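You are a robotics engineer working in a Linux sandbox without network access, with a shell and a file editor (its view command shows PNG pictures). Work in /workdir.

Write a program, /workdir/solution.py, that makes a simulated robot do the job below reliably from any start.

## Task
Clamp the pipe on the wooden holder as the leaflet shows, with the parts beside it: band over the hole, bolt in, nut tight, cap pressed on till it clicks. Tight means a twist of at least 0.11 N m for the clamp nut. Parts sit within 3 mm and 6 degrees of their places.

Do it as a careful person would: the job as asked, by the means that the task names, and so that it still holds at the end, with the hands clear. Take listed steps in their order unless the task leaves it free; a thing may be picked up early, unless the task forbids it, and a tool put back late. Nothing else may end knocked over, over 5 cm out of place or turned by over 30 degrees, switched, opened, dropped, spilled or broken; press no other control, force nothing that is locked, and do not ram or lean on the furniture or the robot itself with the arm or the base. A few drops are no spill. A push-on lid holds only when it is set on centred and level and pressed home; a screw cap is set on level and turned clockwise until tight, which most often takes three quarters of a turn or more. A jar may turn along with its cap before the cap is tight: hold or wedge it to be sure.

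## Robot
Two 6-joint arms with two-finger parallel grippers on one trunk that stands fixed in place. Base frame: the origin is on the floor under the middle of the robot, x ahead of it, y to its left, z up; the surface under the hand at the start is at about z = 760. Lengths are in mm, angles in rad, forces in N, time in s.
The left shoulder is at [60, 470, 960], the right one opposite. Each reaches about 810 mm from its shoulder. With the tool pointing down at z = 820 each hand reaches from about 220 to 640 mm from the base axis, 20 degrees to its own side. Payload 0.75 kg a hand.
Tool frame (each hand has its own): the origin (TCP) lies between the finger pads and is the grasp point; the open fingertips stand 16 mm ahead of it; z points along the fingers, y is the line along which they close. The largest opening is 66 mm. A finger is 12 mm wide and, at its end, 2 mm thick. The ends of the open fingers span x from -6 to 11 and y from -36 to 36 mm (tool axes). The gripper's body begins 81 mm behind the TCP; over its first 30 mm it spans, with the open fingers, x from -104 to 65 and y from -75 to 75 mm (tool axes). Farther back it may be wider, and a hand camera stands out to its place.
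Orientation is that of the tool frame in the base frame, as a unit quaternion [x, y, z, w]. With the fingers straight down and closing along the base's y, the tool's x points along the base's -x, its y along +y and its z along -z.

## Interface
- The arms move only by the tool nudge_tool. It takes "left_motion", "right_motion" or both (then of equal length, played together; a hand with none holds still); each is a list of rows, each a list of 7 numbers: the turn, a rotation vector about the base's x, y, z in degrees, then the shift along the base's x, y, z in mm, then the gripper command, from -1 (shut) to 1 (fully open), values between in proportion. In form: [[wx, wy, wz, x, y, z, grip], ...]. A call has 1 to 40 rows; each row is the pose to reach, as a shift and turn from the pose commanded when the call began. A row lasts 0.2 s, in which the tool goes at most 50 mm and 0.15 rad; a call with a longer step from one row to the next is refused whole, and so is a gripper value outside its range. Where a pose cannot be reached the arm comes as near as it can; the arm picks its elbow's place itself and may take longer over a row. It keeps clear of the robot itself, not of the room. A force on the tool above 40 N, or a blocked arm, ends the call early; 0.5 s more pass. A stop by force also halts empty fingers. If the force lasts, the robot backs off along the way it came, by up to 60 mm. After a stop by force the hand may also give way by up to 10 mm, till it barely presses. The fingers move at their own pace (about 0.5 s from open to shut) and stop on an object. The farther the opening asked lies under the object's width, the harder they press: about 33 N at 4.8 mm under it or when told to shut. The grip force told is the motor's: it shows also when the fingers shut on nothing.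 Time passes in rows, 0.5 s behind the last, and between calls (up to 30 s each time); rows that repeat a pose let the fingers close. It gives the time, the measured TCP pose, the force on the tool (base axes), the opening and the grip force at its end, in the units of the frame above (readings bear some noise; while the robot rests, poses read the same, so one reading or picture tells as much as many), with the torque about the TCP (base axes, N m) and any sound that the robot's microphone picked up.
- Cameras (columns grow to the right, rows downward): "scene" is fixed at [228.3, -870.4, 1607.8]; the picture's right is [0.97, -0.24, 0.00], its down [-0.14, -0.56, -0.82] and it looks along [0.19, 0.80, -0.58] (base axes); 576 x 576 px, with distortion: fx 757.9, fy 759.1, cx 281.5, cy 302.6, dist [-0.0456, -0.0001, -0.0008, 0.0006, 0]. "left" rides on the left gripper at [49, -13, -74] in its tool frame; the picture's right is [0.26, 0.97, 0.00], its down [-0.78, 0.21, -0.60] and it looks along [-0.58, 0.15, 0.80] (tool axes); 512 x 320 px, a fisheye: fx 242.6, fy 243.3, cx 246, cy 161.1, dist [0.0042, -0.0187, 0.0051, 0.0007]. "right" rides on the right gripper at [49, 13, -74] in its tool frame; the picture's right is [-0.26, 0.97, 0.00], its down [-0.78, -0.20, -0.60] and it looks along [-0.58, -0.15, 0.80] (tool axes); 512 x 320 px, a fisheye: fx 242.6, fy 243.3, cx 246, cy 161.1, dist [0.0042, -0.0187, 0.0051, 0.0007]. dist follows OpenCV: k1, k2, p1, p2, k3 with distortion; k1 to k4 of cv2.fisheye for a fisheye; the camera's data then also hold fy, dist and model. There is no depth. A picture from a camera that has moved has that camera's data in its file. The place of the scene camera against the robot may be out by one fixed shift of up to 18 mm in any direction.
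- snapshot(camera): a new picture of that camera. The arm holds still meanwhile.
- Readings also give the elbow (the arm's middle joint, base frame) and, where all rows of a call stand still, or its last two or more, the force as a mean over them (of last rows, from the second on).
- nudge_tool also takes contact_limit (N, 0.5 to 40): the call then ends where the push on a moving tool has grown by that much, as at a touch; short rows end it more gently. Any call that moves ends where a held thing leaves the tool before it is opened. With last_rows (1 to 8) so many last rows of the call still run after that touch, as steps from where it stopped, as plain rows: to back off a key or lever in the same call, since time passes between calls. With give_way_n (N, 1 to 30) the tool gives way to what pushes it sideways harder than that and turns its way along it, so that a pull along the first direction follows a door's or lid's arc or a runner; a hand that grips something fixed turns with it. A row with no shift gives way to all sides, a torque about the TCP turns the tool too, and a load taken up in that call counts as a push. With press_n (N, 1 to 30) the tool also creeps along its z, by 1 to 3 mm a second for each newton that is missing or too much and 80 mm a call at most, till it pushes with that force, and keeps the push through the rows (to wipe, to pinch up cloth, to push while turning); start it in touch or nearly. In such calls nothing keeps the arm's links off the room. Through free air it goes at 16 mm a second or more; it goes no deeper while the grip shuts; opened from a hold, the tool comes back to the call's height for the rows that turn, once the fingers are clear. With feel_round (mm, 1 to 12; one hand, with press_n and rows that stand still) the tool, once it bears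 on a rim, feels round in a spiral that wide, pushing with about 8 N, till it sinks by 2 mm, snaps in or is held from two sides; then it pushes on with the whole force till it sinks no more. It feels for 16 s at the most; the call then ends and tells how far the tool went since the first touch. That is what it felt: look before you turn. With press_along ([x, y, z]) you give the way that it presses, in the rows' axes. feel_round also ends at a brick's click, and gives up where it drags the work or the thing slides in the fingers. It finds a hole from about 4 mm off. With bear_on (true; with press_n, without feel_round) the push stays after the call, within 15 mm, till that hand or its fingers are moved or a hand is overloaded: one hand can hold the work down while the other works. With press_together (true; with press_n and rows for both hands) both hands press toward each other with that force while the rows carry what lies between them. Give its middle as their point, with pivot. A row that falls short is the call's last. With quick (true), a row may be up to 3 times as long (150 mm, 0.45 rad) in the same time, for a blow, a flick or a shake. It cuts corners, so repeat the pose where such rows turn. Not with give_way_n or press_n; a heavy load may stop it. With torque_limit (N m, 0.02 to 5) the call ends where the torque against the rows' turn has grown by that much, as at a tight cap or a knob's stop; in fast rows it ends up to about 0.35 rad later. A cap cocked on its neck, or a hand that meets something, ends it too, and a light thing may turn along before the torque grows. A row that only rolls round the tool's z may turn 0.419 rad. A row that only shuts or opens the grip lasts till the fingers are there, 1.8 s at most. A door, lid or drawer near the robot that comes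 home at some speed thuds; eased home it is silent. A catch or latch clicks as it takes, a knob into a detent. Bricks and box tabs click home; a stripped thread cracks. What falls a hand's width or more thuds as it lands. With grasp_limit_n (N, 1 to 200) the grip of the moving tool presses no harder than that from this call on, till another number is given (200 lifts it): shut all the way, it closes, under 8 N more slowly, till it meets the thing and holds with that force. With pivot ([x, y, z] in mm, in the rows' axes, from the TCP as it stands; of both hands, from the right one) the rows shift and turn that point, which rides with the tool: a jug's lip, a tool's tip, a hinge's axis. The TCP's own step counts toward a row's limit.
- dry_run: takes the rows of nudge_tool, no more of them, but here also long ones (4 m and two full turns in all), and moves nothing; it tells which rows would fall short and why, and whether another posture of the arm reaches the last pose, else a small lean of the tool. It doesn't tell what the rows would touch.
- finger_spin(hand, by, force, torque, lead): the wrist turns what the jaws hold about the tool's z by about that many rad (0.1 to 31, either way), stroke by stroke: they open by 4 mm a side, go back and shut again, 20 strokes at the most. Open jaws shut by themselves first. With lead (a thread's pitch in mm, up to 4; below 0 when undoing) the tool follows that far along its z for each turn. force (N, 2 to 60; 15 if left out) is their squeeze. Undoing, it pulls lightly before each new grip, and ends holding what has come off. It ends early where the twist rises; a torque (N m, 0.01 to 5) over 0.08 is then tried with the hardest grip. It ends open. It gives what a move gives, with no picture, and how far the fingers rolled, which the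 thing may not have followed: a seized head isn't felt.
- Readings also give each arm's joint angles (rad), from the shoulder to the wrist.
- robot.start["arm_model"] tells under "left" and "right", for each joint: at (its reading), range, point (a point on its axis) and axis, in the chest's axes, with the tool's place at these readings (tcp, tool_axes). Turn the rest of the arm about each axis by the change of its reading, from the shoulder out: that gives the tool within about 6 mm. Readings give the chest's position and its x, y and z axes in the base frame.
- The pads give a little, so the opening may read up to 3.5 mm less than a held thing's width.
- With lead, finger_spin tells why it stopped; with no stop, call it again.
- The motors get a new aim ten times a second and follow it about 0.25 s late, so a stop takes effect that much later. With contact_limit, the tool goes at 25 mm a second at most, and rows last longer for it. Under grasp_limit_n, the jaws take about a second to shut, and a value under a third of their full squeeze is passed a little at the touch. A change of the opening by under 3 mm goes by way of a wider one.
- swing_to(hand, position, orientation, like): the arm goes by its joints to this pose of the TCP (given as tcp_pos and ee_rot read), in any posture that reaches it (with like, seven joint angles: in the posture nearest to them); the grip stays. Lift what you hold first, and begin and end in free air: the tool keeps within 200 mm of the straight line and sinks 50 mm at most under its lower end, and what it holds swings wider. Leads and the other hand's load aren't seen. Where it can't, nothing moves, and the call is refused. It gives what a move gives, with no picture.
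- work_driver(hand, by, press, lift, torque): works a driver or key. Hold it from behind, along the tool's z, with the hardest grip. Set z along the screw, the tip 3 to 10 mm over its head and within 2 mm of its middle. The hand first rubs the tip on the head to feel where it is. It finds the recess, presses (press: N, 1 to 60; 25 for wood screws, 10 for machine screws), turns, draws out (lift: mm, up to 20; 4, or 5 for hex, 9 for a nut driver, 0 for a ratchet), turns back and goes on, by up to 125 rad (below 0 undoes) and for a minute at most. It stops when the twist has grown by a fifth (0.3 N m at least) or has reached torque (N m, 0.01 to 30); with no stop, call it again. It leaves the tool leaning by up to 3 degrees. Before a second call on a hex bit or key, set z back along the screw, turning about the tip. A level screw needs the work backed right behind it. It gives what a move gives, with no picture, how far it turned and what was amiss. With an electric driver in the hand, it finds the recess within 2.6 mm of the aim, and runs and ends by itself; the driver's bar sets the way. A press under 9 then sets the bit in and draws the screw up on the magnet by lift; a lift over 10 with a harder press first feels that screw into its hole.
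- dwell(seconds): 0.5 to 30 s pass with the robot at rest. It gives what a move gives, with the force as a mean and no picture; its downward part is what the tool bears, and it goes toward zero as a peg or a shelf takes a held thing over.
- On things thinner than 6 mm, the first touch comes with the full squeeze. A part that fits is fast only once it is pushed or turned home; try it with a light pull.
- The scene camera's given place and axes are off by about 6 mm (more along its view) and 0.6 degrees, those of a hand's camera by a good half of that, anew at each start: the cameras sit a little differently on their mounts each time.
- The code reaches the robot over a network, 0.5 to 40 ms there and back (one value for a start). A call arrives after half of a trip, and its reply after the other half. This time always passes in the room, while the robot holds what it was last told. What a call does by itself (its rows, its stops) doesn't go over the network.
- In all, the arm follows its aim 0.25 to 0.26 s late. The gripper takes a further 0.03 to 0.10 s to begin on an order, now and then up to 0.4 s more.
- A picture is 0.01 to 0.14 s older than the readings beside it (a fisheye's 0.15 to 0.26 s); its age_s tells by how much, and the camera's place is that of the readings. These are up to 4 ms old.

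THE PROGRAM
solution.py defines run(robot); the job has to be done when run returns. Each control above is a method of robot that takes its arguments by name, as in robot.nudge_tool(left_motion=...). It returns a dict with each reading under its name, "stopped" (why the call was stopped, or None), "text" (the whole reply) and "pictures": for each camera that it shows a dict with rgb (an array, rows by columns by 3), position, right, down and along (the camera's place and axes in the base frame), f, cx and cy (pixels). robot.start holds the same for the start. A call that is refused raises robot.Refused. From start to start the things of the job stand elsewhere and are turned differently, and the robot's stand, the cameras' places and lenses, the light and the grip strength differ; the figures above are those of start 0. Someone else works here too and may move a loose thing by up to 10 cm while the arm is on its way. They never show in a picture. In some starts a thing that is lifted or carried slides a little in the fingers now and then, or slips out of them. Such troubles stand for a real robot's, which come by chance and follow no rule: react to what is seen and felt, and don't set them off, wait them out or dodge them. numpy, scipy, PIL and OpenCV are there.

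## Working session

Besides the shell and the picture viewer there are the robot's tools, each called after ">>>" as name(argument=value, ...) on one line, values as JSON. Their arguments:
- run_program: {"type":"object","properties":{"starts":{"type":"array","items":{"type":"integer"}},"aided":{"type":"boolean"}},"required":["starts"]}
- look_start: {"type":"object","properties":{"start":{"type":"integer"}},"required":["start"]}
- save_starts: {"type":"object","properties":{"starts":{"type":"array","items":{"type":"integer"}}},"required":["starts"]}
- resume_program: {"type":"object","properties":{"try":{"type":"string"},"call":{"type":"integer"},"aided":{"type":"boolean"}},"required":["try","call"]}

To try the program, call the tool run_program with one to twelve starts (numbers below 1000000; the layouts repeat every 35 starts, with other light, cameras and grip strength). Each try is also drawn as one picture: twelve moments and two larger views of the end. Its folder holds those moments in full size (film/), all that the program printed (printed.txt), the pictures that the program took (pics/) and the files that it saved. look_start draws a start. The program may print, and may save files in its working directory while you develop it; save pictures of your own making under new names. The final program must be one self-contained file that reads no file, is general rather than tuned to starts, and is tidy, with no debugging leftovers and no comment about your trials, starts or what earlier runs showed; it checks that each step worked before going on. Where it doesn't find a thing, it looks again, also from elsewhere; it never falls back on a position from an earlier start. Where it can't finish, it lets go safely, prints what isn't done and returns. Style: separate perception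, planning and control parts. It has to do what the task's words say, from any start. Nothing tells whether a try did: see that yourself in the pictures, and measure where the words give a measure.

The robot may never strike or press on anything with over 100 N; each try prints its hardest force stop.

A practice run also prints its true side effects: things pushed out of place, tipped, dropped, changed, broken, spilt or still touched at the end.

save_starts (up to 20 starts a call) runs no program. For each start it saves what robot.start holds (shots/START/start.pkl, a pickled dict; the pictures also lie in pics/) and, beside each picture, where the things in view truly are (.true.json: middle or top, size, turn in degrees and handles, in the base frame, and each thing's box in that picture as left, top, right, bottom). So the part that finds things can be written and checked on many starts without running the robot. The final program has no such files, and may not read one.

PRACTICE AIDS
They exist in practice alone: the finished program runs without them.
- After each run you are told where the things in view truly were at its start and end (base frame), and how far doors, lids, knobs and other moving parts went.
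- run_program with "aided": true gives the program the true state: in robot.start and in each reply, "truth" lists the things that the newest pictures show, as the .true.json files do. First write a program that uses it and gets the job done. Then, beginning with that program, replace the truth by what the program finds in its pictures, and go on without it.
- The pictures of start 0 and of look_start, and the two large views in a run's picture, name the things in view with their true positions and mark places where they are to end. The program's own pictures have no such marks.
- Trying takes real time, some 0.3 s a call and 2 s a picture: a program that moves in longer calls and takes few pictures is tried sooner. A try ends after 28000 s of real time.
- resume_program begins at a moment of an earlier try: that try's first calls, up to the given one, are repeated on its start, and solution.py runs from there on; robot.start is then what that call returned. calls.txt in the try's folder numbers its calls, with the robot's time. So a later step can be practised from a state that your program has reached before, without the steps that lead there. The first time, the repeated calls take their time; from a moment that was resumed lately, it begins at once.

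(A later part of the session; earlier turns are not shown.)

```bash
cd /workdir && cat src/n_job.py; cat hooks.py x8.py build.py tl.sh show.py
```

```text
# ======================================================================================
# The job
# ======================================================================================

AWAY = {'band': -Y, 'bolt': -X, 'nut': Z, 'cap': -Y}   # how each part comes off the holder again
WATCH = {   # what the other hand looks at: the point, the dip, and the bearings of left and right
    'band': ((0, PIPE_END + 10, PIPE_Z), 30, (-45, 30)),
    'bolt': ((-45, -20, 45), 20, (-40, 60)),
    'nut': ((BOLT_X, 0, 62), 20, (-40, 60)),
    'cap': ((0, PIPE_END, PIPE_Z), 30, (-45, 30)),
}


class Fitting:
    """A part in one hand on its way to its place, while the other hand's camera watches.

    Places are poses of the part in the holder's frame.
    """

    def __init__(self, hands, side, name, turn_of_part):
        self.hands, self.belief, self.eyes = hands, hands.belief, hands.eyes
        self.side, self.arm, self.name, self.turn = side, hands.arms[side], name, turn_of_part
        self.watched = False

    @property
    def at(self):
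        return self.belief.at(self.name, 'holder') @ inverse(self.turn)

    def tool(self, place):
        return self.hands.held_at(self.side, self.belief.at('holder') @ place @ self.turn)

    def approach(self, place):
        self.hands.make_way(self.side, [self.tool(p) for p in (place, *WORK[self.name])])
        self.hands.go(self.side, self.tool(place))
        self.look()

    def watch(self, point=None, distance=175, dip=None):
        usual_point, usual_dip, bearings = WATCH[self.name]
        side = other_side(self.side)
        self.watched = self.hands.view(
            side, apply(self.belief.at('holder'), usual_point if point is None else point), distance,
            bearing=bearings[SIDES.index(side)], dip=dip or usual_dip, stiffness=2)

    def move(self, places, pace, **how):
        tools = [self.tool(place) for place in np.reshape(places, (-1, 4, 4))]
        if not self.arm.line(tools, pace, **{'rest': 1, **how}):
            raise Trouble(f'the {self.name} ran into something')

    def settle(self, place, within):
        nose = self.belief.at(self.name, self.side) @ MOUTHS.get(self.name, np.eye(4))
        self.arm.settle(self.tool(place), within, nose[:3, 3])

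    def look(self, *names):
        """Takes pictures of the part, which may have slid a little, and of other things."""
        if self.arm.holding:
            self.belief.loosen(self.name, spread(0.3, 1.0))
        sides = [self.side] + [other_side(self.side)] * self.watched
        return {name for side in sides for name in self.eyes.look(side, 'holder', *names, self.name)}

    def back_out(self):
        away = AWAY[self.name]
        way = away @ (WORK[self.name][0][:3, 3] - self.at[:3, 3])
        if way > -5:
            self.arm.relax()
            self.move(pose((way + 5) * away) @ self.at, 4)

    def let_go(self, opening, way=45.0):
        self.hands.let_go(self.side, opening)
        self.hands.back_off(self.side, way)


class Job:
    """The four steps of the leaflet, each of which checks its work and can be tried again."""

    def __init__(self, robot):
        self.hands = Hands(robot)
        self.belief, self.eyes, self.scout = self.hands.belief, self.hands.eyes, Scout(self.hands)
        self.done, self.mounted, self.work = [], set(), None

    def place_of(self, name):
        return self.belief.at(name, 'holder')

    @property
    def band_y(self):
        return self.place_of('band')[1, 3]

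    def look_round(self):
        self.scout.find_holder()
        self.scout.find_leaflet()
        self.hands.chooser.bare = self.scout.search(LOOSE, ways=slice(0, 1)).bare

    def fetch(self, name):
        """Gets a part into a hand that can bring it to its place."""
        hands, chooser, mounted = self.hands, self.hands.chooser, name in self.mounted
        for _ in range(7):
            if not mounted:
                self.scout.locate(name)
            plan = chooser.plan(name, direct=mounted)
            if plan is None:
                raise Trouble(f'no arm can bring the {name} to its place')
            side, grasp, alike, stop = plan
            self.belief.reframe(name, alike)
            if not hands.pick(side, name, grasp):
                continue
            if not mounted:
                hands.lift(side)
            if stop is not None:
                hands.put_down(side, stop)
                continue
            cost, turn_of_part = chooser.at_work(side, name, chooser.as_held(side, name, grasp.width))
            if np.isfinite(cost) or mounted:
                self.work = Fitting(hands, side, name, np.eye(4) if mounted else turn_of_part)
                return self.work
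            hands.lay_aside(side)
        raise Trouble(f'the {name} did not get into the right hand')

    def slip_on(self, work):
        """Hooks a part's upper lip over the pipe's end, levels the part and pushes it on."""
        def place(*how):
            return on_pipe(work.name, *how)

        work.approach(place(-16, 2, NOSE))
        work.watch()
        for _ in range(4):
            work.look()
            work.move(place(-10, 2.6, NOSE), 4)
            work.settle(place(-8, 2.6, NOSE), 1.2)
            work.look()
            work.settle(place(-7, 2.6, NOSE), 0.8)
            work.move([place(1, 2.6, NOSE), place(3, -2.5, NOSE), place(8, -1.5, 4), place(16, -0.5)],
                      2, touching=True)
            work.look()
            if (work.at @ MOUTHS[work.name])[1, 3] > PIPE_END + 9:
                return
            work.move(place(-11, 2.6, NOSE), 4, touching=True)
        raise Trouble(f'the {work.name} did not go onto the pipe')

    # ---- the band ----

    def fit_band(self):
        work = self.fetch('band')
        if 'band' in self.mounted:
            work.watch()
        else:
            self.slip_on(work)
            self.mounted.add('band')
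        work.move(pose((0, max(self.band_y, -55), PIPE_Z - 0.5)) @ spin(Y, 2 * DEG), 5, touching=True)
        y = 0.0
        for _ in range(5):
            work.look()
            if abs(self.band_y) < 1.0:
                break
            y -= 0.8 * self.band_y * (self.band_y > -20)
            work.move(pose((0, y, PIPE_Z - 0.5)), 5, touching=True, rest=2)
        self.hands.let_go(work.side, 45)
        self.eyes.band_on_pipe(self.band_y, DROOP, 1.0, 1.0)
        self.hands.back_off(work.side)
        if 'band' not in work.look() or abs(self.band_y) > 2.7:
            raise Trouble('the band is not over the hole')

    # ---- the bolt ----
    # The loose band's lower lug lies on the block, so that the bolt's head cannot get under it
    # there. The band is therefore pushed to the block's edge, hooked from below, and brought back.

    def fit_bolt(self):
        work = self.fetch('bolt')
        work.approach(pose((-43, self.band_y + 28, 82)))
        work.watch()
        self.shove_band(work)
        self.hook_band(work)
        self.carry_band(work)
        self.hands.let_go(work.side, 24)
        self.mounted.add('bolt')
        self.eyes.band_on_pipe(self.band_y, 0, 0.7, 0.7)
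        self.eyes.bolt_in_slot(work.at[0, 3], work.turn)
        work.arm.line(pose(32 * Z) @ work.arm.tool, 6, rest=1)
        work.look('band')

    def shove_band(self, work):
        work.move([pose((-41, self.band_y + 28, z)) for z in (70, 45)], 6)
        work.look('band')
        work.settle(pose((-41, self.band_y + 28, 43)), 1.5)
        y = -13.0
        for _ in range(6):
            if self.band_y < -36.3:
                return
            work.move(pose((-41, y, 43)), 4 if self.band_y > -25 else 1.5, rest=2)
            self.eyes.band_on_pipe(min(self.band_y, work.at[1, 3] - 19.4), DROOP, 2, 1)
            work.look('band')
            y = work.at[1, 3] - 37.7 - self.band_y
        raise Trouble('the band did not slide')

    def hook_band(self, work):
        """Brings the bolt's head up under the lower lug, and its neck into the slot."""
        y = self.band_y
        work.move([pose(p) for p in ((-43, y + 27, 43), (-64, y + 27, 44), (-64, -40, 44))], 6)
        for _ in range(3):
            work.move(pose((-63, -40, 32)), 4)
            work.settle(pose((-60, -40, 31)), 1.0)
            work.look('band')
            y = min(-39.5, self.band_y - 0.5)
            work.settle(pose((-56, y, 30.5)), 0.8)
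            work.move(pose((-50, y, 31)), 1.5)
            self.belief.loosen('band', spread((0, 1, 0), 0))
            work.look('band')
            work.move([pose((-49, y, 34)), pose((-48, self.band_y, 41))], 1.5)
            self.eyes.band_on_pipe(self.band_y, 0, 1, 4)
            work.look('band')
            if roll_of(self.place_of('band')) > DROOP + 2.5 and self.wriggle(work, -42, 41.5):
                return
            work.move(pose((-64, self.band_y, 42)), 3)
            self.eyes.band_on_pipe(self.band_y, DROOP, 2, 1)
        raise Trouble('the bolt did not get under the lug')

    def wriggle(self, work, x, z):
        """Pushes the bolt along the slot, turning it to and fro where its neck sticks."""
        for reach in (0, 7, 14, 24, 45):
            y, start = self.band_y, work.at[0, 3]
            if reach:
                push = min(x, start + 4)
                work.move([pose((push, y, z)) @ spin(Z, k * reach * DEG) for k in (0, 1, -1, 0)], 5)
            work.move(pose((x, y, z)), 1.5)
            self.eyes.band_on_pipe(y, 1, 1, 3)
            work.look('band')
            if work.at[0, 3] > x - 2.5:
                return True
        return False

    def carry_band(self, work):
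        for _ in range(5):
            y = work.at[1, 3] - self.band_y
            if abs(self.band_y) < 0.9:
                break
            far = abs(self.band_y) > 10
            work.move(pose((-42, y - 2 * far, 42 if far else 41)), 3 if far else 1)
            self.eyes.band_on_pipe(work.at[1, 3] - y, 2, 1.5, 3)
            work.look('band')
        if abs(self.band_y) > 2.7:
            raise Trouble('the band did not come along with the bolt')
        if not self.wriggle(work, BOLT_X + 0.5, BOLT_Z + 1):
            raise Trouble('the bolt did not go to the end of the slot')
        work.move(pose((BOLT_X + 2, self.band_y, BOLT_Z - 1)), 1, touching=True, rest=2)
        self.belief.loosen('band', spread((0, 0.5, 0), (0, 2, 0)))
        work.look('band')

    # ---- the nut ----

    def fit_nut(self):
        if 'nut' in self.mounted:
            work = self.reach_for_nut()
        else:
            work = self.fetch('nut')
            self.start_nut(work)
        Spanner(work).tighten()
        work.arm.line(pose(35 * Z) @ work.arm.tool, 6, rest=1)
        work.look('band')

    def reach_for_nut(self):
        """Brings an open hand over the nut, which is on the bolt already."""
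        spanner = min((Spanner(Fitting(self.hands, side, 'nut', np.eye(4))) for side in SIDES),
                      key=lambda s: s.lean)
        self.work = work = spanner.work
        spanner.book()
        work.arm.set_gap(25, 1)
        self.hands.go(work.side, spanner.stance(25))
        work.watch()
        self.eyes.find_flats(self.eyes.picture(work.side))
        work.look('band')
        flats = turn(Z * wrap(yaw_of(self.belief.at('nut')), FLAT)) @ DOWN
        work.arm.line(spanner.stance(12, flats), 4)
        work.arm.settle(spanner.stance(10, flats), 1.2)
        return work

    def start_nut(self, work):
        """Sets the nut on the bolt and turns it; if it has caught, it lifts the band's lugs."""
        def place(height):
            return pose((*apply(self.place_of('bolt'), BOLT_H * Z)[:2], BOLT_Z + BOLT_H + height))

        work.approach(place(25))
        Spanner(work).book()
        work.watch()
        for _ in range(4):
            self.belief.loosen('bolt', carried(inverse(pose(rot=self.belief.at('bolt', 'band')[:3, :3])),
                                               spread((1, 0, 0), 0)))
            work.move(place(14), 4)
            work.look('band', 'bolt')
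            work.settle(place(8), 1.2)
            work.look('band', 'bolt')
            work.settle(place(4), 0.7)
            work.move(place(-4), 1.5, touching=True, rest=2)
            work.look('band')
            work.arm.roll(FLAT)
            work.turn = spin(Z, yaw_of(self.place_of('nut')))
            work.move(place(4.5), 1.5, touching=True, rest=2)
            self.eyes.band_on_pipe(self.band_y, 4, 1.5, 5)
            work.look('band')
            if roll_of(self.place_of('band')) > 3.5:
                break
            work.move(place(14), 4)
            work.move(place(14) @ spin(Z, FLAT), 10)
            work.turn = spin(Z, yaw_of(self.place_of('nut')))
        else:
            raise Trouble('the nut did not catch the thread')
        work.move(pose((BOLT_X - 1, 0, THREAD_START - 1)), 1.5, touching=True, rest=1)
        work.arm.holding = None
        self.mounted.add('nut')
        self.eyes.nut_on_bolt(THREAD_START, yaw_of(self.place_of('nut')))
        Spanner(work).release(FLAT)

    # ---- the cap ----

    def fit_cap(self):
        work = self.fetch('cap')
        self.slip_on(work)
        work.move(on_pipe('cap', CAP_DEPTH + 4), 2, touching=True, rest=2)
        if not self.press_cap(work):
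            raise Trouble('the cap did not click')
        self.mounted.add('cap')
        work.let_go(50, 60)
        work.look()

    def press_cap(self, work):
        along = self.belief.at('holder')[:3, 1]
        for push in (6, 10, 14, 18, 22, 26, 30, 34):
            ran = work.arm.push(push * along, self.belief.at('cap')[:3, 3])
            if work.arm.heard:
                return True
            if not ran:
                break
        return False

    # ---- the whole ----

    def recover(self):
        """After a step went wrong: frees both hands and brings them out of the way."""
        hands, work = self.hands, self.work
        for side, arm in hands.arms.items():
            name = arm.holding
            if name and arm.gap < 3:
                arm.holding = None
                self.belief.hang(name, 'holder')
                arm.set_gap(30, 1)
                if name not in self.mounted:
                    self.belief.drop(name)
            elif name in self.mounted:
                hands.let_go(side, arm.gap + 12)
            elif name:
                if work and work.name == name:
                    work.back_out()
                hands.lay_aside(side)
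            if not name or name in self.mounted or name not in self.belief.known:
                arm.set_gap(max(arm.gap + 4, 24))
                hands.back_off(side)
        self.work = None
        self.withdraw()

    def withdraw(self):
        self.hands.planner.booked = {side: [] for side in SIDES}
        for side in SIDES:
            self.hands.park(side)

    def run(self):
        steps = {'band': self.fit_band, 'bolt': self.fit_bolt, 'nut': self.fit_nut, 'cap': self.fit_cap}
        self.look_round()
        for name, step in steps.items():
            for _ in range(3):
                try:
                    step()
                    self.done.append(name)
                    break
                except Trouble as trouble:
                    print(f'{name}: {trouble}')
                    self.recover()
            else:
                break
        self.withdraw()


def run(robot):
    Job(robot).run()
# ---------------- dev hooks ----------------
import pickle as _pk, copy as _copy, time as _time, json as _json, traceback as _tb
np.set_printoptions(precision=2,suppress=True,linewidth=200)
import builtins as _bi
_logf=open('log.txt','w')
def print(*a,**k): _bi.print(*a,**k,file=_logf); _logf.flush()
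_D=dict(grip={},log=[],pics=[],truth={},fresh=set(),calls=0,wall={},H=None,t0=_time.time(),lay=None,moved={})
_NAMES=dict(band='steel band clamp',bolt='short carriage bolt',nut='clamp nut',cap='white end cap',socket='tall socket',leaflet='clamp leaflet')
_BACK={v:k for k,v in _NAMES.items()}
def _v(v,f='%.1f'): return '('+' '.join(f%x for x in v)+')'
def _tw(t): d=twist_of(t); return _v(d[:3])+_v(d[3:]/DEG)
class _Robot:
    def __init__(s,r):
        _D['log'].append(('start',{},{a:b for a,b in r.start.items() if a not in('pictures','truth')})); s._r=r; s.start=r.start; s.Refused=r.Refused; s._note(r.start)
        if 'nut' in _D['truth']:
            HT=_json.load(open('/workdir/holder_true.json'))
            for k in HT:
                tt=[t for c in('scene','left','right') for t in _json.load(open(f'/workdir/shots/{k}/pics/000_{c}.true.json'))['things'] if t['name']=='clamp nut']
                if np.allclose(tt[0]['centre'],_D['truth']['nut']['centre'],atol=1.5): _D['lay']=int(k);_D['H']=np.r_[HT[k][:2],760];print('LAYOUT',k,HT[k][:2])
    def _note(s,rep):
        if rep.get('truth') is not None: _D['fresh']=set()
        for t in rep.get('truth',[]) or []:
            n=_BACK.get(t['name'],t['name']);o=_D['truth'].get(n);B=_D.get('B')
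            if o and B and np.linalg.norm(np.subtract(o['centre'],t['centre']))>8 and n not in _D['grip'] and B.parents.get(n)=='holder': print('  MOVED',n,o['centre'],'->',t['centre'],t['yaw'],t['tilt'],'at #%d'%_D['calls'])
            _D['truth'][n]=t;_D['fresh'].add(n)
            if B and B.parents.get(n)=='holder': _D['grip'].pop(n,None)
    def __getattr__(s,k):
        f=getattr(s._r,k)
        def g(**kw):
            _D['calls']+=1;t=_time.time()
            rep=f(**kw); t=_time.time()-t; s._note(rep); _D['log'].append((k,kw,{a:b for a,b in rep.items() if a not in('pictures','truth')},t))
            w=_D['wall'].setdefault(k,[0,0]);w[0]+=1;w[1]+=t
            head=' '.join(l for l in rep['text'].split('\n') if not l.startswith(('time_s','left_','right_','chest')) and 'joints allow a turn' not in l and 'stops so far' not in l)
            if k!='snapshot' and (rep['stopped'] or head): print('  #%d %s: %s'%(_D['calls'],k,head[:300].replace('\n',' ')))
            return rep
        return g
_MID=dict(band=(-16,0,0),bolt=(0,0,15),nut=(0,0,4.15),cap=(0,0,13.5),socket=(0,0,32),leaflet=(0,0,94))
def _state(B,n):
    h=B.at(n,'holder');c=apply(h,_MID[n]);x=_v(h[:3,3])
    x+=' r%.1f y%.0f'%(roll_of(h),yaw_of(h)/DEG) if n=='band' else ' t%.0f y%.0f'%(np.arccos(np.clip(h[2,2],-1,1))/DEG,yaw_of(h)/DEG)
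    if n in _D['fresh'] and _D['H'] is not None:
        t=_D['truth'][n];x+=' E'+_v(c-(t['centre']-_D['H']))+' T t%d y%d'%(t['tilt'],t['yaw']+90*(n in('band','nut','leaflet')))
    if B.parents[n] in SIDES and n in _D['grip']: x+=' slip'+_v(twist_of(inverse(_D['grip'][n])@B.at(n,B.parents[n]))*[1,1,1,57,57,57],'%.0f')
    return x
_pic0=Eyes.picture
def _picture(self,side,data=None):
    _D['B']=self.belief
    data=data or self.robot.snapshot(camera=side)['pictures'][side]
    p=_pic0(self,side,data); p.no=_D['calls']
    p.rec=dict(no=p.no,side=side,data=data,gap=self.arms[side].gap,gaps={s:a.gap for s,a in self.arms.items()},before=_copy.deepcopy(self.belief),after=_copy.deepcopy(self.belief),fits={},truth={k:_D['truth'][k] for k in _D['fresh']},where=[f.name for f in _tb.extract_stack()[-7:-1]])
    _D['pics'].append(p.rec); return p
Eyes.picture=_picture
_fit0=Eyes.fit
def _fit(self,picture,name,*a,**k):
    f=_fit0(self,picture,name,*a,**k); picture.rec['fits'][name]=f; return f
Eyes.fit=_fit
_see0=Eyes.see
def _see(self,picture,name,*a,**k):
    pre=self.belief.at(name,picture.camera); ok=_see0(self,picture,name,*a,**k); f=picture.rec['fits'].get(name)
    d=twist_of(inverse(pre)@self.belief.at(name,picture.camera));B=self.belief
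    if name!='holder' or not ok or np.linalg.norm(d[:3])>2.5: print('  #%d %s %s %s %.2f n%d d%.1f/%.0f %s'%(picture.no,picture.side[0],name,'ok' if ok else 'NO',f.support,f.count,np.linalg.norm(d[:3]),np.linalg.norm(d[3:])/DEG,'' if name=='holder' else _state(B,name)))
    picture.rec['after']=_copy.deepcopy(self.belief); return ok
Eyes.see=_see
def _save(): _pk.dump(_D['log'],open('calls.pkl','wb'));_pk.dump([dict(r,before=r['before'].__dict__,after=r['after'].__dict__,fits={k:v.__dict__ for k,v in r['fits'].items()}) for r in _D['pics']],open('pics.pkl','wb'))
_hang0=Belief.hang
def _hang(self,name,parent):
    _hang0(self,name,parent)
    if parent in SIDES: _D['grip'][name]=self.at(name,parent)
Belief.hang=_hang
def _wrap(cls,k,show,before=None):
    f=getattr(cls,k)
    def g(self,*a,**kw):
        if before: print('%s #%d t%.0f'%(before(self,*a,**kw),_D['calls'],_time.time()-_D['t0']))
        n=_D['calls'];r=f(self,*a,**kw);t=show and show(self,r,_D['calls']-n,*a,**kw)
        if t: print('  #%d %s %s'%(_D['calls'],k,t))
        return r
    setattr(cls,k,g)
def _err(s,goal):
    goal=np.reshape(goal,(-1,4,4))[-1]
    return _v(s.tool[:3,3]-goal[:3,3])+_v(rotvec_of(s.tool[:3,:3]@goal[:3,:3].T)/DEG)+' F'+_v(s.force,'%.0f')
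def _tip(s): return _v(apply(s.belief.at(s.side,'holder'),(0,0,TIP_Z)))
_wrap(Arm,'settle',lambda s,r,n,goal,*a,**k:'%s %s n%d q2 %.2f %s'%(s.side[0],r,n,s.q[2],_err(s,goal)) if n>0 and (not r or n>4) else '')
_wrap(Arm,'line',lambda s,r,n,goal,*a,**k:'%s %s'%(s.side[0],_err(s,goal)) if k.get('touching') else '')
_wrap(Arm,'set_gap',lambda s,r,n,gap,*a,**k:'%s %.1f f %.1f'%(s.side[0],r,s.reply[s.side+'_finger_force']) if gap==0 or abs(r-gap)>2 else '')
_wrap(Arm,'roll',lambda s,r,n,a,**k:'%.0f %s q5 %.3f lag %.0f M %.2f gap %.1f tip%s F%s'%(a/DEG,r,s.q[5],1000*s.lead[5],s.twist,s.gap,_tip(s),_v(s.force,'%.0f')))
_wrap(Arm,'push',lambda s,r,n,f,*a,**k:'%s F%s tip%s lead%s'%(_v(f,'%.0f'),_v(s.force,'%.0f'),_tip(s),_v(s.lead*1000,'%.0f')) if np.any(f) else '')
_wrap(Survey,'find',lambda s,r,n,name,*a,**k:'%s %.2f %s n%d'%(name,r[0],None if r[1] is None else (_v((s.belief.at(None,'holder')@r[1])[:3,3],'%.0f'),'T',name in _D['truth'] and _D['H'] is not None and _v(_D['truth'][name]['centre']-_D['H'],'%.0f')),len(s.pictures)))
_wrap(Chooser,'plan',lambda s,r,n,name,*a,**k:'%s %s'%(name,r and (r[0],GRASPS[name].index(r[1]),r[3] is not None and _v((s.belief.at(None,'holder')@r[3])[:3,3],'%.0f'))))
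for _c,_ks in ((Job,'look_round fit_band fit_bolt fit_nut fit_cap recover slip_on shove_band hook_band carry_band start_nut press_cap'),(Scout,'search inspect'),(Hands,'pick put_down lay_aside'),(Spanner,'tighten wrench'),(Job,'reach_for_nut wriggle')):
    for _k in _ks.split():
        if hasattr(_c,_k): _wrap(_c,_k,None,lambda s,*a,_k=_k,**k:_k.upper()+' '+' '.join(x for x in a if isinstance(x,str)))
_run0=run
def run(robot):
    try: _run0(_Robot(robot))
    except Exception: print(_tb.format_exc());raise
    finally:
        print('END calls',_D['calls'],'wall %.0f cpu %.0f'%(_time.time()-_D['t0'],_time.process_time()),{k:(v[0],round(v[1])) for k,v in _D['wall'].items()});_save()
_w0=Spanner.wrench
def _wr(self):
    global TIGHT
    TIGHT=(0.19,0.19,0.3,0.9)[_D['lay']%4];print('TIGHT',TIGHT)
    r=_w0(self);return r or self.arm.q[5]<3
Spanner.wrench=_wr
import glob,sys
src=''.join(open(f).read() for f in sorted(glob.glob('/workdir/src/[a-z]_*.py')))
for f in sys.argv[1:]: src+='\n\n'+open(f).read()
open('/workdir/solution.py','w').write(src)
compile(src,'solution.py','exec')
#!/bin/bash
# tl.sh run first last : log between call numbers, without plain successful looks
awk -v a=$2 -v b=$3 '{ if (match($0,/#[0-9]+/)) n=substr($0,RSTART+1,RLENGTH-1)+0; if (n>=a && n<=b) print }' /workdir/runs/$1/log.txt | cut -c1-${W:-150}
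"""python3 show.py rundir [first last | n1,n2] [scale] [zoom name]"""
from dev import *
import sys
def loadrun(d):
    R=pickle.load(open(d+'/pics.pkl','rb'))
    for r in R:
        for k in('before','after'):
            b=Belief();b.__dict__.update(r[k]);r[k]=b
    return R
def recpic(r):
    p=Picture(r['data']);p.camera=r['side']+' camera';mask_fingers(p,r['before'].at(p.camera,r['side']),r['gap']);return p
def items(r,names=None,which='after'):
    B=r[which];cam=r['side']+' camera';N=[n for n in SHAPES if n in B.slots]
    return [(SHAPES[n],B.at(n,cam),[(B.at(o,n),SHAPES[o]) for o in N if o!=n],(0,0,255) if n!='holder' else (255,0,0)) for n in (names or r['fits']) if n in N]
if __name__=='__main__':
    R=loadrun(sys.argv[1]);sel=sys.argv[2];zoom=sys.argv[3] if len(sys.argv)>3 else None
    if '-' in sel: a,b=map(int,sel.split('-'));R=[r for r in R if a<=r['no']<=b]
    else: R=[r for r in R if r['no'] in list(map(int,sel.split(',')))]
    ims=[];raw=os.environ.get('RAW');sc=float(os.environ.get('SC',3 if zoom else 1))
    for r in R:
        p=recpic(r);it=[] if raw else items(r)
        if zoom:
            c=p.project(apply(r['after'].at(zoom.split(':')[0],p.camera),eval(zoom.split(':')[1]) if ':' in zoom else [0,0,0]))
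            ims.append(draw(p,it,sc,c,(400,320),'%d %s'%(r['no'],r['side'])))
        else: ims.append(draw(p,it,sc,label='%d %s'%(r['no'],r['side'])))
    sheet(ims,min(len(ims),int(os.environ.get('COLS',4 if zoom else 3))))
```

```bash
cd /workdir && for d in runs/018_* runs/019_*; do echo $d $(tail -n 1 $d/log.txt | cut -c1-200); done; free -m; du -sh runs; df -h /workdir | tail -1; ls runs/019_start14; ls runs/019_start14/pics | wc -l
```

```text
runs/018_start0 END calls 273 wall 765 cpu 61 {'nudge_tool': (185, 572), 'snapshot': (88, 133)}
runs/018_start33 END calls 381 wall 1079 cpu 78 {'nudge_tool': (257, 817), 'snapshot': (124, 186)}
runs/019_start12 #68 r band ok 0.44 n199 d0.8/0 (-151.3 -328.6 15.5) r10.9 y179 E(0.7 -2.2 -0.5) T t11 y179
runs/019_start14 END calls 361 wall 2582 cpu 150 {'nudge_tool': (252, 1232), 'snapshot': (109, 290)}
runs/019_start18 END calls 785 wall 4456 cpu 238 {'nudge_tool': (550, 2853), 'snapshot': (235, 519)}
runs/019_start2 #195 r holder NO 0.48 n16 d0.0/0
runs/019_start25 END calls 397 wall 2660 cpu 156 {'nudge_tool': (288, 1176), 'snapshot': (109, 567)}
runs/019_start27 INSPECT bolt #176 t1380
runs/019_start3 END calls 917 wall 4675 cpu 241 {'nudge_tool': (672, 2878), 'snapshot': (245, 803)}
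runs/019_start4 #58 r band ok 0.44 n235 d4.3/0 (39.9 -238.5 15.8) r-11.0 y5 E(-0.5 -1.2 -0.2) T t11 y6
runs/019_start5 SEARCH #160 t1364
runs/019_start6 #208 r nut ok 0.29 n38 d0.1/0 (-37.6 -0.5 75.7) t1 y31 E(0.8 0.2 0.8) T t3 y-32 slip(0 -1 -0 -0 -1 3)
runs/019_start7 #198 l band ok 0.36 n126 d0.2/0 (-0.0 -2.2 49.3) r1.8 y0 E(1.3 -0.5 -0.2) T t1 y0
runs/019_start8 #44 r holder ok 0.43 n36 d2.8/0
               total        used        free      shared  buff/cache   available
Mem:            3987         375        3516          13         333        3611
Swap:              0           0           0
1.7G	runs
/dev/vda        252G  3.4G   78G   5% /
calls.pkl
calls.txt
film
film.png
log.txt
pics
pics.pkl
printed.txt
solution.py
224
```

```bash
cd /workdir && W=170 ./tl.sh 019_start3 0 260 | grep -v " holder ok" | head -190
```

```text
LAYOUT 3 [517.3, 109.7]
LOOK_ROUND  #0 t0
  #0 l leaflet ok 0.50 n66 d3.3/1 (189.5 5.3 -0.0) t0 y10 E(-0.2 -1.0 -0.0) T t0 y10
  #3 l leaflet ok 0.54 n45 d0.5/0 (189.5 5.2 -0.0) t0 y10 E(-0.2 -1.1 -0.0) T t0 y10
  #5 l leaflet ok 0.50 n43 d0.5/0 (189.8 5.6 0.1) t0 y10 E(0.1 -0.7 0.1) T t0 y10
  #8 r leaflet ok 0.48 n47 d0.5/0 (189.5 5.7 0.1) t0 y10 E(-0.2 -0.6 0.1) T t0 y10
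  #10 r leaflet ok 0.39 n47 d0.9/0 (189.6 5.7 0.2) t0 y10 E(-0.1 -0.6 0.2) T t0 y10
SEARCH  #10 t53
  #33 find band 0.72 ('(48 -159 16)', 'T', '(33 -158 13)') n8
  #33 find cap 0.58 ('(-19 -249 1)', 'T', '(-19 -248 13)') n8
  #33 find socket 0.53 ('(-143 65 0)', 'T', '(-144 64 32)') n8
  #33 find bolt 0.75 ('(-74 -173 0)', 'T', '(-74 -172 15)') n8
  #33 find nut 0.62 ('(-80 75 0)', 'T', '(-80 74 4)') n8
FIT_BAND  #33 t168
INSPECT band #33 t168
  #36 r band ok 0.41 n229 d2.7/1 (48.7 -160.5 15.7) r-11.0 y-6 E(0.4 -1.1 -0.4) T t11 y-6
  #36 plan band ('right', 14, '(-149 -241 16)')
PICK right band #36 t189
  #39 r band ok 0.44 n189 d4.1/1 (48.0 -160.5 15.7) r-11.1 y-7 E(-0.3 -1.0 -0.4) T t11 y-6
  #42 r band ok 0.47 n183 d1.0/0 (48.0 -160.4 15.7) r-11.1 y-7 E(-0.3 -0.9 -0.4) T t11 y-6
  #47 r band ok 0.42 n173 d0.7/0 (48.0 -160.4 15.7) r-11.1 y-7 E(-0.3 -1.9 -0.4) T t11 y-8
  #52 settle r False n4 q2 1.05 (-1.9 1.2 -0.9)(0.6 0.8 -0.1) F(-2 -0 1)
  #53 line r (-0.0 -0.7 0.2)(0.1 0.1 0.2) F(-4 -4 2)
  #54 set_gap r 31.5 f 30.7
  #56 r band ok 0.42 n136 d1.4/2 (44.5 -163.2 42.0) r-11.2 y-8 E(-0.7 -1.3 -1.1) T t10 y-8 slip(-1 -1 0 -1 -1 -2)
PUT_DOWN right #56 t222
  #58 r band ok 0.42 n137 d0.3/1 (-145.1 -239.7 48.1) r-10.1 y30 E(0.7 -1.8 -1.1) T t10 y31 slip(-1 -1 -0 -1 -0 -2)
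  #62 line r (-0.5 -0.1 2.6)(-0.0 0.1 0.2) F(-4 -4 8)
INSPECT band #65 t242
  #68 r band ok 0.45 n202 d2.1/1 (-148.2 -238.4 15.5) r-9.4 y32 E(0.8 -2.0 -0.5) T t11 y32
  #68 plan band ('left', 38, False)
PICK left band #68 t858
  #72 l band ok 0.36 n208 d2.0/0 (-147.9 -237.6 15.5) r-9.4 y32 E(1.0 -1.2 -0.5) T t11 y32
  #74 l band ok 0.34 n135 d0.5/0 (-147.8 -237.4 15.5) r-9.3 y32 E(1.1 -1.0 -0.5) T t11 y32
  #81 l band ok 0.36 n100 d1.0/0 (-147.7 -237.3 15.5) r-9.4 y32 E(1.3 -0.9 -0.5) T t11 y32
  #84 line l (0.4 0.4 -0.6)(0.1 -0.1 0.2) F(2 -4 2)
  #85 set_gap l 31.5 f 31.3
  #87 l band ok 0.51 n66 d1.1/3 (-149.1 -235.4 42.6) r-7.5 y31 E(0.6 0.1 0.3) T t10 y31 slip(1 1 -0 -1 2 -0)
SLIP_ON  #87 t921
  #89 l band ok 0.28 n61 d0.5/1 (2.9 -132.3 66.2) r-1.0 y-0 E(1.2 -0.6 0.9) T t12 y0 slip(1 1 0 -2 2 -1)
  #91 l band ok 0.33 n61 d0.4/1 (2.5 -131.6 64.1) r-1.1 y-0 E(1.8 0.1 0.8) T t12 y0 slip(1 1 0 -2 2 -1)
  #92 r band ok 0.38 n149 d1.1/1 (2.6 -132.1 63.6) r-1.8 y-0 E(1.9 -0.4 1.1) T t12 y0 slip(1 1 0 -2 1 -1)
  #96 l band ok 0.45 n54 d0.4/1 (-0.5 -123.1 60.6) r0.2 y0 E(0.8 -0.4 0.7) T t10 y0 slip(1 1 1 -1 1 -0)
  #97 r band ok 0.38 n180 d0.3/0 (-0.3 -123.3 60.7) r0.6 y0 E(1.0 -0.6 0.9) T t10 y0 slip(1 1 1 -1 1 -0)
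  #102 settle l True n5 q2 0.81 (0.5 -0.7 0.3)(1.2 0.1 -0.2) F(0 0 -1)
  #103 line l (0.2 -0.5 0.7)(0.2 -0.2 -0.1) F(-13 10 -2)
  #104 l band ok 0.32 n53 d0.5/1 (0.0 -101.8 49.7) r0.0 y-0 E(1.3 -0.0 0.7) T t2 y0 slip(1 1 0 0 1 -0)
  #105 r band ok 0.37 n211 d0.5/1 (-0.2 -101.6 49.7) r-1.0 y-0 E(1.1 -0.8 0.4) T t2 y0 slip(1 1 0 0 0 -0)
  #106 line l (0.1 -1.8 0.3)(-0.1 -0.1 0.0) F(12 -10 -5)
  #107 l band ok 0.36 n56 d0.4/1 (-0.0 -56.7 49.5) r3.0 y-0 E(1.3 -1.0 0.3) T t2 y0 slip(1 1 -0 -1 1 -1)
  #108 r band ok 0.34 n242 d0.4/0 (-0.3 -56.6 49.3) r2.8 y-0 E(1.1 -0.8 0.1) T t2 y0 slip(0 1 -0 -1 1 -1)
  #109 line l (-0.1 -2.4 -0.3)(-0.3 0.1 -0.1) F(10 -7 -5)
  #110 l band ok 0.42 n54 d0.3/1 (-0.5 -1.7 49.4) r0.2 y1 E(0.8 -0.2 -0.6) T t1 y1 slip(0 1 -0 -1 1 0)
  #111 r band ok 0.32 n219 d0.2/0 (-0.5 -1.7 49.6) r-0.2 y1 E(0.8 -0.2 -0.5) T t1 y1 slip(0 1 0 -1 1 0)
  #112 line l (-0.5 -0.7 -0.0)(0.1 -0.1 -0.0) F(-10 4 -3)
  #113 l band ok 0.41 n53 d0.1/1 (-0.7 0.8 49.5) r-0.0 y0 E(0.6 0.4 -0.6) T t1 y0 slip(-0 1 0 -1 1 0)
  #114 r band ok 0.33 n210 d0.1/1 (-0.7 0.8 49.5) r-0.5 y0 E(0.6 0.4 -0.6) T t1 y0 slip(-0 1 0 -1 1 0)
  #118 l band ok 0.27 n174 d0.2/0 (-0.0 0.9 49.3) r-5.0 y-0 E(1.3 0.7 -0.1) T t5 y0
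  #119 r band ok 0.36 n215 d0.2/0 (-0.0 0.8 49.4) r-5.1 y-0 E(1.4 0.5 -0.1) T t5 y0
FIT_BOLT  #119 t1062
INSPECT bolt #119 t1062
  MOVED bolt [443.0, -62.0, 775.0] -> [489.0, -93.0, 775.0] 80.0 0 at #121
  #122 r bolt NO 0.04 n67 d0.0/0 (-73.8 -173.5 0.1) t0 y-2 E(-45.5 29.2 0.1) T t0 y80
SEARCH  #122 t1081
  #133 r holder NO 0.64 n11 d0.0/0 
  #135 find bolt 0.74 ('(-28 -204 0)', 'T', '(-28 -203 15)') n5
INSPECT bolt #135 t1147
  #137 r bolt ok 0.53 n67 d0.3/12 (-28.2 -204.3 0.2) t0 y-11 E(0.1 -1.6 0.2) T t0 y80
  #139 r bolt ok 0.54 n66 d1.3/2 (-27.5 -204.0 0.2) t0 y-13 E(0.8 -1.3 0.2) T t0 y80
  #141 r bolt ok 0.50 n67 d0.6/2 (-27.3 -204.0 0.2) t0 y-11 E(0.9 -1.3 0.2) T t0 y80
  #141 plan bolt ('right', 4, '(-179 -122 0)')
PICK right bolt #141 t1174
  #144 r bolt ok 0.39 n66 d1.1/2 (-27.6 -204.1 0.2) t0 y-9 E(0.7 -1.4 0.2) T t0 y80
  #146 r bolt ok 0.41 n66 d0.8/0 (-27.4 -204.0 0.2) t0 y-9 E(0.8 -1.3 0.2) T t0 y80
  #152 settle r True n5 q2 0.91 (-0.5 1.0 1.2)(0.0 0.1 -0.2) F(4 3 -4)
  #154 r bolt ok 0.41 n66 d0.2/2 (-27.4 -204.0 0.2) t0 y-7 E(0.8 -1.3 0.2) T t0 y80
  #159 settle r False n4 q2 0.93 (1.5 0.4 -1.1)(0.1 -0.7 -0.7) F(4 4 -0)
  #160 line r (-0.6 0.8 1.2)(0.1 0.1 0.2) F(-3 -4 1)
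  #161 set_gap r 7.5 f 30.8
  #163 r bolt ok 0.47 n31 d0.9/3 (-29.1 -204.2 30.9) t2 y-7 E(0.6 -1.4 -0.1) T t1 y79 slip(0 1 -0 0 -3 0)
PUT_DOWN right #163 t1219
  #165 r bolt ok 0.48 n31 d0.3/1 (-178.0 -119.0 30.8) t1 y1 E(1.1 -1.0 -0.2) T t3 y87 slip(0 1 -0 -1 -3 -0)
  #168 line r (-0.1 0.3 1.8)(0.2 -0.0 0.1) F(-0 0 5)
INSPECT bolt #171 t1245
  #174 r bolt ok 0.53 n67 d1.1/12 (-180.2 -121.9 0.3) t0 y-11 E(1.1 -1.2 0.3) T t0 y85
  #176 r bolt ok 0.52 n66 d0.6/0 (-180.2 -121.7 0.3) t0 y-11 E(1.1 -1.0 0.3) T t0 y85
  #178 r bolt ok 0.51 n67 d0.6/4 (-180.2 -121.5 0.3) t0 y-7 E(1.1 -0.8 0.3) T t0 y85
  #178 plan bolt ('left', 0, False)
PICK left bolt #178 t1277
  #182 l bolt ok 0.43 n66 d1.6/0 (-180.3 -121.0 0.3) t0 y-7 E(0.9 -0.4 0.3) T t0 y85
  #184 l bolt ok 0.39 n66 d0.4/4 (-180.3 -121.0 0.3) t0 y-3 E(0.9 -0.3 0.3) T t0 y85
  #191 l bolt ok 0.43 n66 d0.3/0 (-180.3 -120.9 0.3) t0 y-3 E(1.0 -0.3 0.3) T t0 y85
  #195 line l (-0.5 2.1 -3.7)(0.5 0.1 0.2) F(6 -10 -2)
  #196 set_gap l 7.8 f 30.9
  #198 l bolt ok 0.50 n26 d2.6/3 (-181.3 -116.9 29.9) t3 y-3 E(0.2 -0.4 -0.1) T t1 y85 slip(1 2 -0 0 -3 0)
  #200 l bolt ok 0.45 n26 d0.6/0 (-42.6 30.7 86.2) t0 y90 E(1.8 -0.5 0.2) T t4 y178 slip(1 3 1 0 -3 0)
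SHOVE_BAND  #201 t1382
  #203 l band ok 0.37 n126 d0.3/0 (-0.0 0.8 49.4) r-5.2 y-0 E(1.3 0.5 -0.0) T t5 y0
  #203 l bolt ok 0.40 n26 d0.5/0 (-41.0 27.2 45.5) t0 y90 E(1.4 -0.2 0.5) T t3 y178 slip(1 2 1 1 -3 0)
  #204 r band ok 0.33 n235 d0.3/0 (-0.0 0.8 49.4) r-5.3 y-0 E(1.3 0.5 -0.0) T t5 y0
  #204 r bolt ok 0.34 n47 d1.6/1 (-41.1 27.4 43.9) t1 y90 E(1.2 0.3 -1.1) T t3 y177 slip(1 3 -0 0 -2 0)
  MOVED band [500.0, 110.0, 808.0] -> [500.0, 73.0, 808.0] -90.0 5 at #206
  #207 l band ok 0.46 n149 d5.1/0 (-0.1 -36.1 49.3) r-4.9 y0 E(1.3 0.6 -0.0) T t5 y0
  #207 l bolt NO 0.31 n19 d0.0/0 (-38.0 -12.2 44.6) t1 y90 E(1.1 -0.4 -1.4) T t3 y177 slip(1 3 -0 0 -2 -0)
  #208 r band ok 0.33 n226 d0.4/1 (-0.1 -36.2 49.4) r-5.6 y0 E(1.3 0.5 -0.2) T t5 y0
  #208 r bolt ok 0.40 n46 d0.7/0 (-38.0 -12.2 45.3) t1 y90 E(1.2 -0.5 -0.7) T t3 y177 slip(1 3 0 0 -2 -0)
  #210 l band ok 0.40 n155 d2.1/1 (-0.1 -38.1 49.3) r-4.7 y-0 E(1.2 -0.4 0.0) T t5 y0
  #210 l bolt NO 0.35 n14 d0.0/0 (-42.3 -16.4 43.5) t0 y90 E(1.1 -0.6 -0.5) T t3 y177 slip(1 2 0 0 -2 -0)
  #211 r band ok 0.32 n224 d0.3/1 (-0.1 -38.1 49.4) r-5.5 y-0 E(1.2 -0.4 -0.1) T t5 y0
  #211 r bolt ok 0.33 n48 d0.3/1 (-42.4 -16.3 43.2) t1 y90 E(0.9 -0.8 -0.8) T t3 y177 slip(1 3 0 -0 -3 -0)
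HOOK_BAND  #211 t1428
  #215 l band ok 0.36 n129 d1.2/0 (-0.1 -37.7 49.4) r-5.6 y-0 E(1.2 -0.0 -0.1) T t5 y0
  #215 l bolt ok 0.51 n25 d0.2/1 (-60.0 -39.0 30.7) t1 y90 E(1.2 -0.0 -0.3) T t3 y177 slip(1 2 0 0 -2 -0)
  #216 r band ok 0.33 n199 d0.3/0 (-0.1 -37.7 49.5) r-5.6 y-0 E(1.2 0.0 -0.1) T t5 y0
  #216 r bolt ok 0.42 n54 d0.5/0 (-59.8 -39.0 30.2) t1 y90 E(1.3 -1.0 1.2) T t3 y177 slip(1 2 -0 -0 -2 -0)
  #224 settle l False n8 q2 1.01 (-0.6 0.0 1.4)(-1.2 -1.6 0.0) F(-2 3 2)
  #226 l band ok 0.35 n110 d0.3/0 (-0.2 -37.5 49.5) r-5.6 y-0 E(1.2 0.2 -0.1) T t5 y0
  #226 l bolt ok 0.52 n21 d0.2/0 (-55.4 -39.6 29.4) t1 y90 E(1.1 0.2 -1.6) T t2 y177 slip(1 3 -0 -0 -1 -0)
  #227 r band ok 0.33 n162 d0.2/0 (-0.2 -37.6 49.5) r-5.7 y-0 E(1.2 1.1 -0.1) T t5 y0
  #227 r bolt ok 0.41 n53 d0.2/0 (-55.3 -39.7 29.6) t1 y90 E(1.2 0.0 -1.4) T t2 y177 slip(1 3 -0 -0 -2 -0)
  #229 l band ok 0.39 n115 d1.0/1 (0.0 -38.6 49.3) r1.0 y0 E(0.3 1.1 -0.4) T t0 y0
  #229 l bolt NO 0.48 n19 d0.0/0 (-54.6 -40.1 34.2) t1 y89 E(0.9 0.4 -0.9) T t1 y176 slip(1 3 -0 -0 -2 -0)
  #230 r band ok 0.32 n161 d0.1/2 (0.0 -38.6 49.3) r-0.5 y-0 E(0.3 1.1 -0.8) T t0 y0
  #230 r bolt ok 0.32 n54 d0.3/0 (-54.4 -40.3 34.3) t1 y89 E(1.1 0.3 -1.7) T t1 y176 slip(1 2 0 -0 -1 -0)
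WRIGGLE  #230 t1927
  #232 l band ok 0.32 n123 d1.6/9 (0.1 -40.1 49.3) r9.5 y0 E(0.6 1.5 -1.1) T t13 y0
  #232 l bolt NO 0.45 n17 d0.0/0 (-51.5 -42.6 44.9) t1 y89 E(1.1 1.1 -1.1) T t2 y176 slip(1 2 0 0 -1 -0)
  #233 r band ok 0.29 n172 d0.1/1 (0.1 -40.1 49.4) r8.2 y0 E(0.6 1.6 -1.4) T t13 y0
  #233 r bolt ok 0.33 n51 d0.2/0 (-51.3 -42.7 45.1) t1 y89 E(1.2 0.9 -0.9) T t2 y176 slip(0 2 0 0 -1 -0)
  #236 l band ok 0.36 n121 d2.1/6 (0.1 -41.9 49.4) r6.6 y-0 E(0.5 1.9 -0.7) T t6 y0
  #236 l bolt NO 0.46 n17 d0.0/0 (-52.4 -44.0 40.4) t1 y89 E(2.1 1.6 -0.6) T t2 y175 slip(1 2 0 0 -1 -0)
  #237 r band ok 0.31 n160 d0.1/2 (0.1 -41.9 49.4) r4.9 y-0 E(0.5 1.9 -0.2) T t6 y0
  #237 r bolt ok 0.31 n50 d0.5/1 (-52.3 -44.3 39.9) t1 y89 E(2.1 1.2 -0.1) T t2 y175 slip(0 2 0 0 -2 -0)
  #239 nudge_tool: stopped in row 10 (left hand): the force on the tool passed its limit at 40 N (the readings are from after the stop); the commanded pose is now the mea
bolt: the bolt ran into something
RECOVER  #239 t1972
  MOVED band [501.0, 63.0, 810.0] -> [503.0, 63.0, 801.0] -90.0 32 at #241
LAY_ASIDE left #241 t1977
PUT_DOWN left #241 t1977
  #244 l bolt ok 0.47 n25 d1.0/1 (-151.2 147.6 29.5) t1 y0 E(0.8 -0.5 0.5) T t2 y87 slip(1 3 0 -0 -3 -0)
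  #249 line l (1.1 -0.5 2.3)(-0.1 -0.3 -0.1) F(1 -0 10)
  #253 set_gap r 66.1 f 0.1
FIT_BOLT  #256 t2028
INSPECT bolt #256 t2028
  #259 l bolt ok 0.42 n66 d0.8/2 (-150.4 147.2 0.3) t0 y3 E(1.8 -0.0 0.3) T t0 y87
```

```bash
cd /workdir && RAW=1 SC=4 COLS=4 ./py show.py runs/019_start3 215,216,226,227,229,230,232,233,236,237 "bolt:(0,0,10)"; cat tmp/c1.py; ./py tmp/c1.py 019_start3 214 241
```

```text
import sys,pickle
exec(open('/workdir/dev.py').read())
np.set_printoptions(precision=3,suppress=True,linewidth=200)
run,a,b=sys.argv[1],int(sys.argv[2]),int(sys.argv[3])
L=pickle.load(open(f'/workdir/runs/{run}/calls.pkl','rb'))
for i in range(a,b+1):
    k,kw,rep=L[i][:3]
    if k=='snapshot': print(i,'snap',kw);continue
    side='left' if 'left_motion' in kw else 'right'
    m=np.array(kw[side+'_motion'])
    print(i,side[0],len(m),'last',m[-1].round(1),{a:b for a,b in kw.items() if 'motion' not in a},'\n     q',joints_of(side,rep),'tcp',rep[side+'_tcp_pos'],'F',rep[side+'_contact_force'],'M',rep[side+'_moment'],'gap',rep[side+'_finger_gap'],'t',rep['time_s'])
214 l 1 last [-0.2 -1.5  0.   4.8 -1.   3.3 -1. ] {} 
     q [-0.759  0.846  1.019 -0.079  1.243 -2.29 ] tcp [454.3, 75.5, 827.9] F [-3.8, 4.6, 0.8] M [0.0, 0.05, -0.05] gap 7.8 t 490.3
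215 snap {'camera': 'left'}
216 snap {'camera': 'right'}
217 l 1 last [-0.2 -1.1  0.1  3.6 -0.9  1.9 -1. ] {} 
     q [-0.759  0.85   1.021 -0.061  1.229 -2.299] tcp [458.4, 76.8, 825.4] F [-1.3, 2.4, -0.8] M [0.07, 0.1, -0.02] gap 7.8 t 527.1
218 l 1 last [-0.9  0.  -0.6  0.4 -3.8  7.5 -1. ] {} 
     q [-0.759  0.85   1.009 -0.073  1.232 -2.293] tcp [458.6, 73.0, 829.4] F [5.0, -5.9, -0.4] M [0.11, 0.06, 0.05] gap 7.8 t 528.2
219 l 1 last [ 1.   0.5  0.4 -1.4  3.4 -4.3 -1. ] {} 
     q [-0.759  0.85   1.011 -0.07   1.239 -2.292] tcp [457.7, 74.7, 828.5] F [-1.6, 1.2, -0.6] M [-0.08, -0.05, -0.02] gap 7.8 t 529.2
220 l 1 last [ 0.  -0.1  0.1 -0.2  0.5  1.7 -1. ] {} 
     q [-0.759  0.85   1.009 -0.07   1.25  -2.295] tcp [456.6, 75.8, 829.2] F [-1.0, 1.7, -2.1] M [-0.07, -0.11, -0.05] gap 7.8 t 530.3
221 l 1 last [-0.1 -0.2 -0.1  1.  -0.6 -3.4 -1. ] {} 
     q [-0.759  0.85   1.009 -0.066  1.237 -2.295] tcp [458.5, 74.9, 828.9] F [-1.8, 2.2, 1.1] M [-0.04, -0.02, -0.01] gap 7.8 t 531.3
222 l 1 last [-0.1  0.3  0.1 -1.5 -0.3  2.3 -1. ] {} 
     q [-0.759  0.85   1.009 -0.068  1.25  -2.295] tcp [456.6, 76.2, 829.0] F [-6.3, 5.6, -0.2] M [-0.04, -0.11, 0.01] gap 7.8 t 532.4
223 l 1 last [-0.2 -0.2  0.   1.  -1.  -3.2 -1. ] {} 
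     q [-0.759  0.85   1.005 -0.066  1.241 -2.295] tcp [459.2, 74.4, 829.8] F [-2.8, 2.7, 0.4] M [0.02, 0.11, -0.04] gap 7.8 t 533.4
224 l 1 last [ 0.4  0.6  0.  -2.1  1.4 -2.9 -1. ] {} 
     q [-0.759  0.85   1.005 -0.068  1.243 -2.295] tcp [458.2, 74.4, 829.3] F [-2.4, 3.3, 1.7] M [-0.04, -0.1, -0.04] gap 7.8 t 534.5
225 l 6 last [ 0.9  1.5 -0.4  8.8  1.4  0.2 -1. ] {} 
     q [-0.752  0.897  0.923 -0.08   1.318 -2.285] tcp [460.7, 74.0, 827.2] F [-10.2, 8.4, 0.8] M [-0.02, -0.11, 0.07] gap 7.8 t 536.5
226 snap {'camera': 'left'}
227 snap {'camera': 'right'}
228 l 11 last [-0.6 -1.8  0.1  8.9  1.4 23.9 -1. ] {} 
     q [-0.756  0.909  0.885 -0.07   1.354 -2.279] tcp [461.5, 72.8, 831.6] F [-1.6, -2.5, -4.5] M [-0.05, -0.01, 0.05] gap 7.8 t 541.5
229 snap {'camera': 'left'}
230 snap {'camera': 'right'}
231 l 11 last [ 0.5  0.1  1.8 13.9  8.  -5.2 -1. ] {} 
     q [-0.754  0.915  0.84  -0.073  1.391 -2.281] tcp [464.6, 70.4, 842.2] F [-20.1, 12.3, 2.2] M [-0.02, -0.05, -0.06] gap 7.8 t 546.5
232 snap {'camera': 'left'}
233 snap {'camera': 'right'}
234 l 15 last [-0.4 -1.4  0.7  1.1  2.1  3.4 -1. ] {} 
     q [-0.757  0.902  0.866 -0.068  1.363 -2.295] tcp [464.1, 69.8, 840.9] F [-8.7, 0.1, 2.8] M [-0.11, 0.17, -0.11] gap 7.5 t 552.2
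235 l 8 last [  0.3   0.1   0.1  14.    7.  -10.4  -1. ] {} 
     q [-0.757  0.923  0.836 -0.073  1.384 -2.276] tcp [463.8, 68.1, 837.3] F [-31.5, 17.4, 7.9] M [-0.14, -0.12, -0.08] gap 7.5 t 554.7
236 snap {'camera': 'left'}
237 snap {'camera': 'right'}
238 l 26 last [-1.2 -1.2  1.2  0.8  1.5  9.6 -1. ] {} 
     q [-0.759  0.916  0.867 -0.08   1.346 -2.285] tcp [462.5, 66.3, 832.4] F [-4.5, -9.9, 2.2] M [0.11, 0.53, -0.22] gap 7.5 t 563.1
239 l 11 last [ 0.1  0.  -0.1 11.8  4.6 -1.4 -1. ] {} 
     q [-0.761  0.935  0.826 -0.08   1.388 -2.272] tcp [462.3, 65.3, 834.4] F [3.3, -5.4, 1.2] M [0.14, 0.06, -0.02] gap 7.5 t 565.8
240 l 2 last [ 0.  0.  0.  0.  0.  0. -1.] {} 
     q [-0.761  0.935  0.827 -0.08   1.384 -2.272] tcp [462.2, 65.4, 833.6] F [5.0, -5.5, 0.2] M [0.07, 0.11, -0.01] gap 7.5 t 567.1
241 l 5 last [ -0.2  -0.1   0.1 -17.3  -1.8   2.7  -1. ] {} 
     q [-0.778  0.892  0.929 -0.08   1.335 -2.29 ] tcp [447.0, 66.3, 829.0] F [11.3, -10.0, -2.4] M [0.08, 0.09, -0.08] gap 7.5 t 568.9
```

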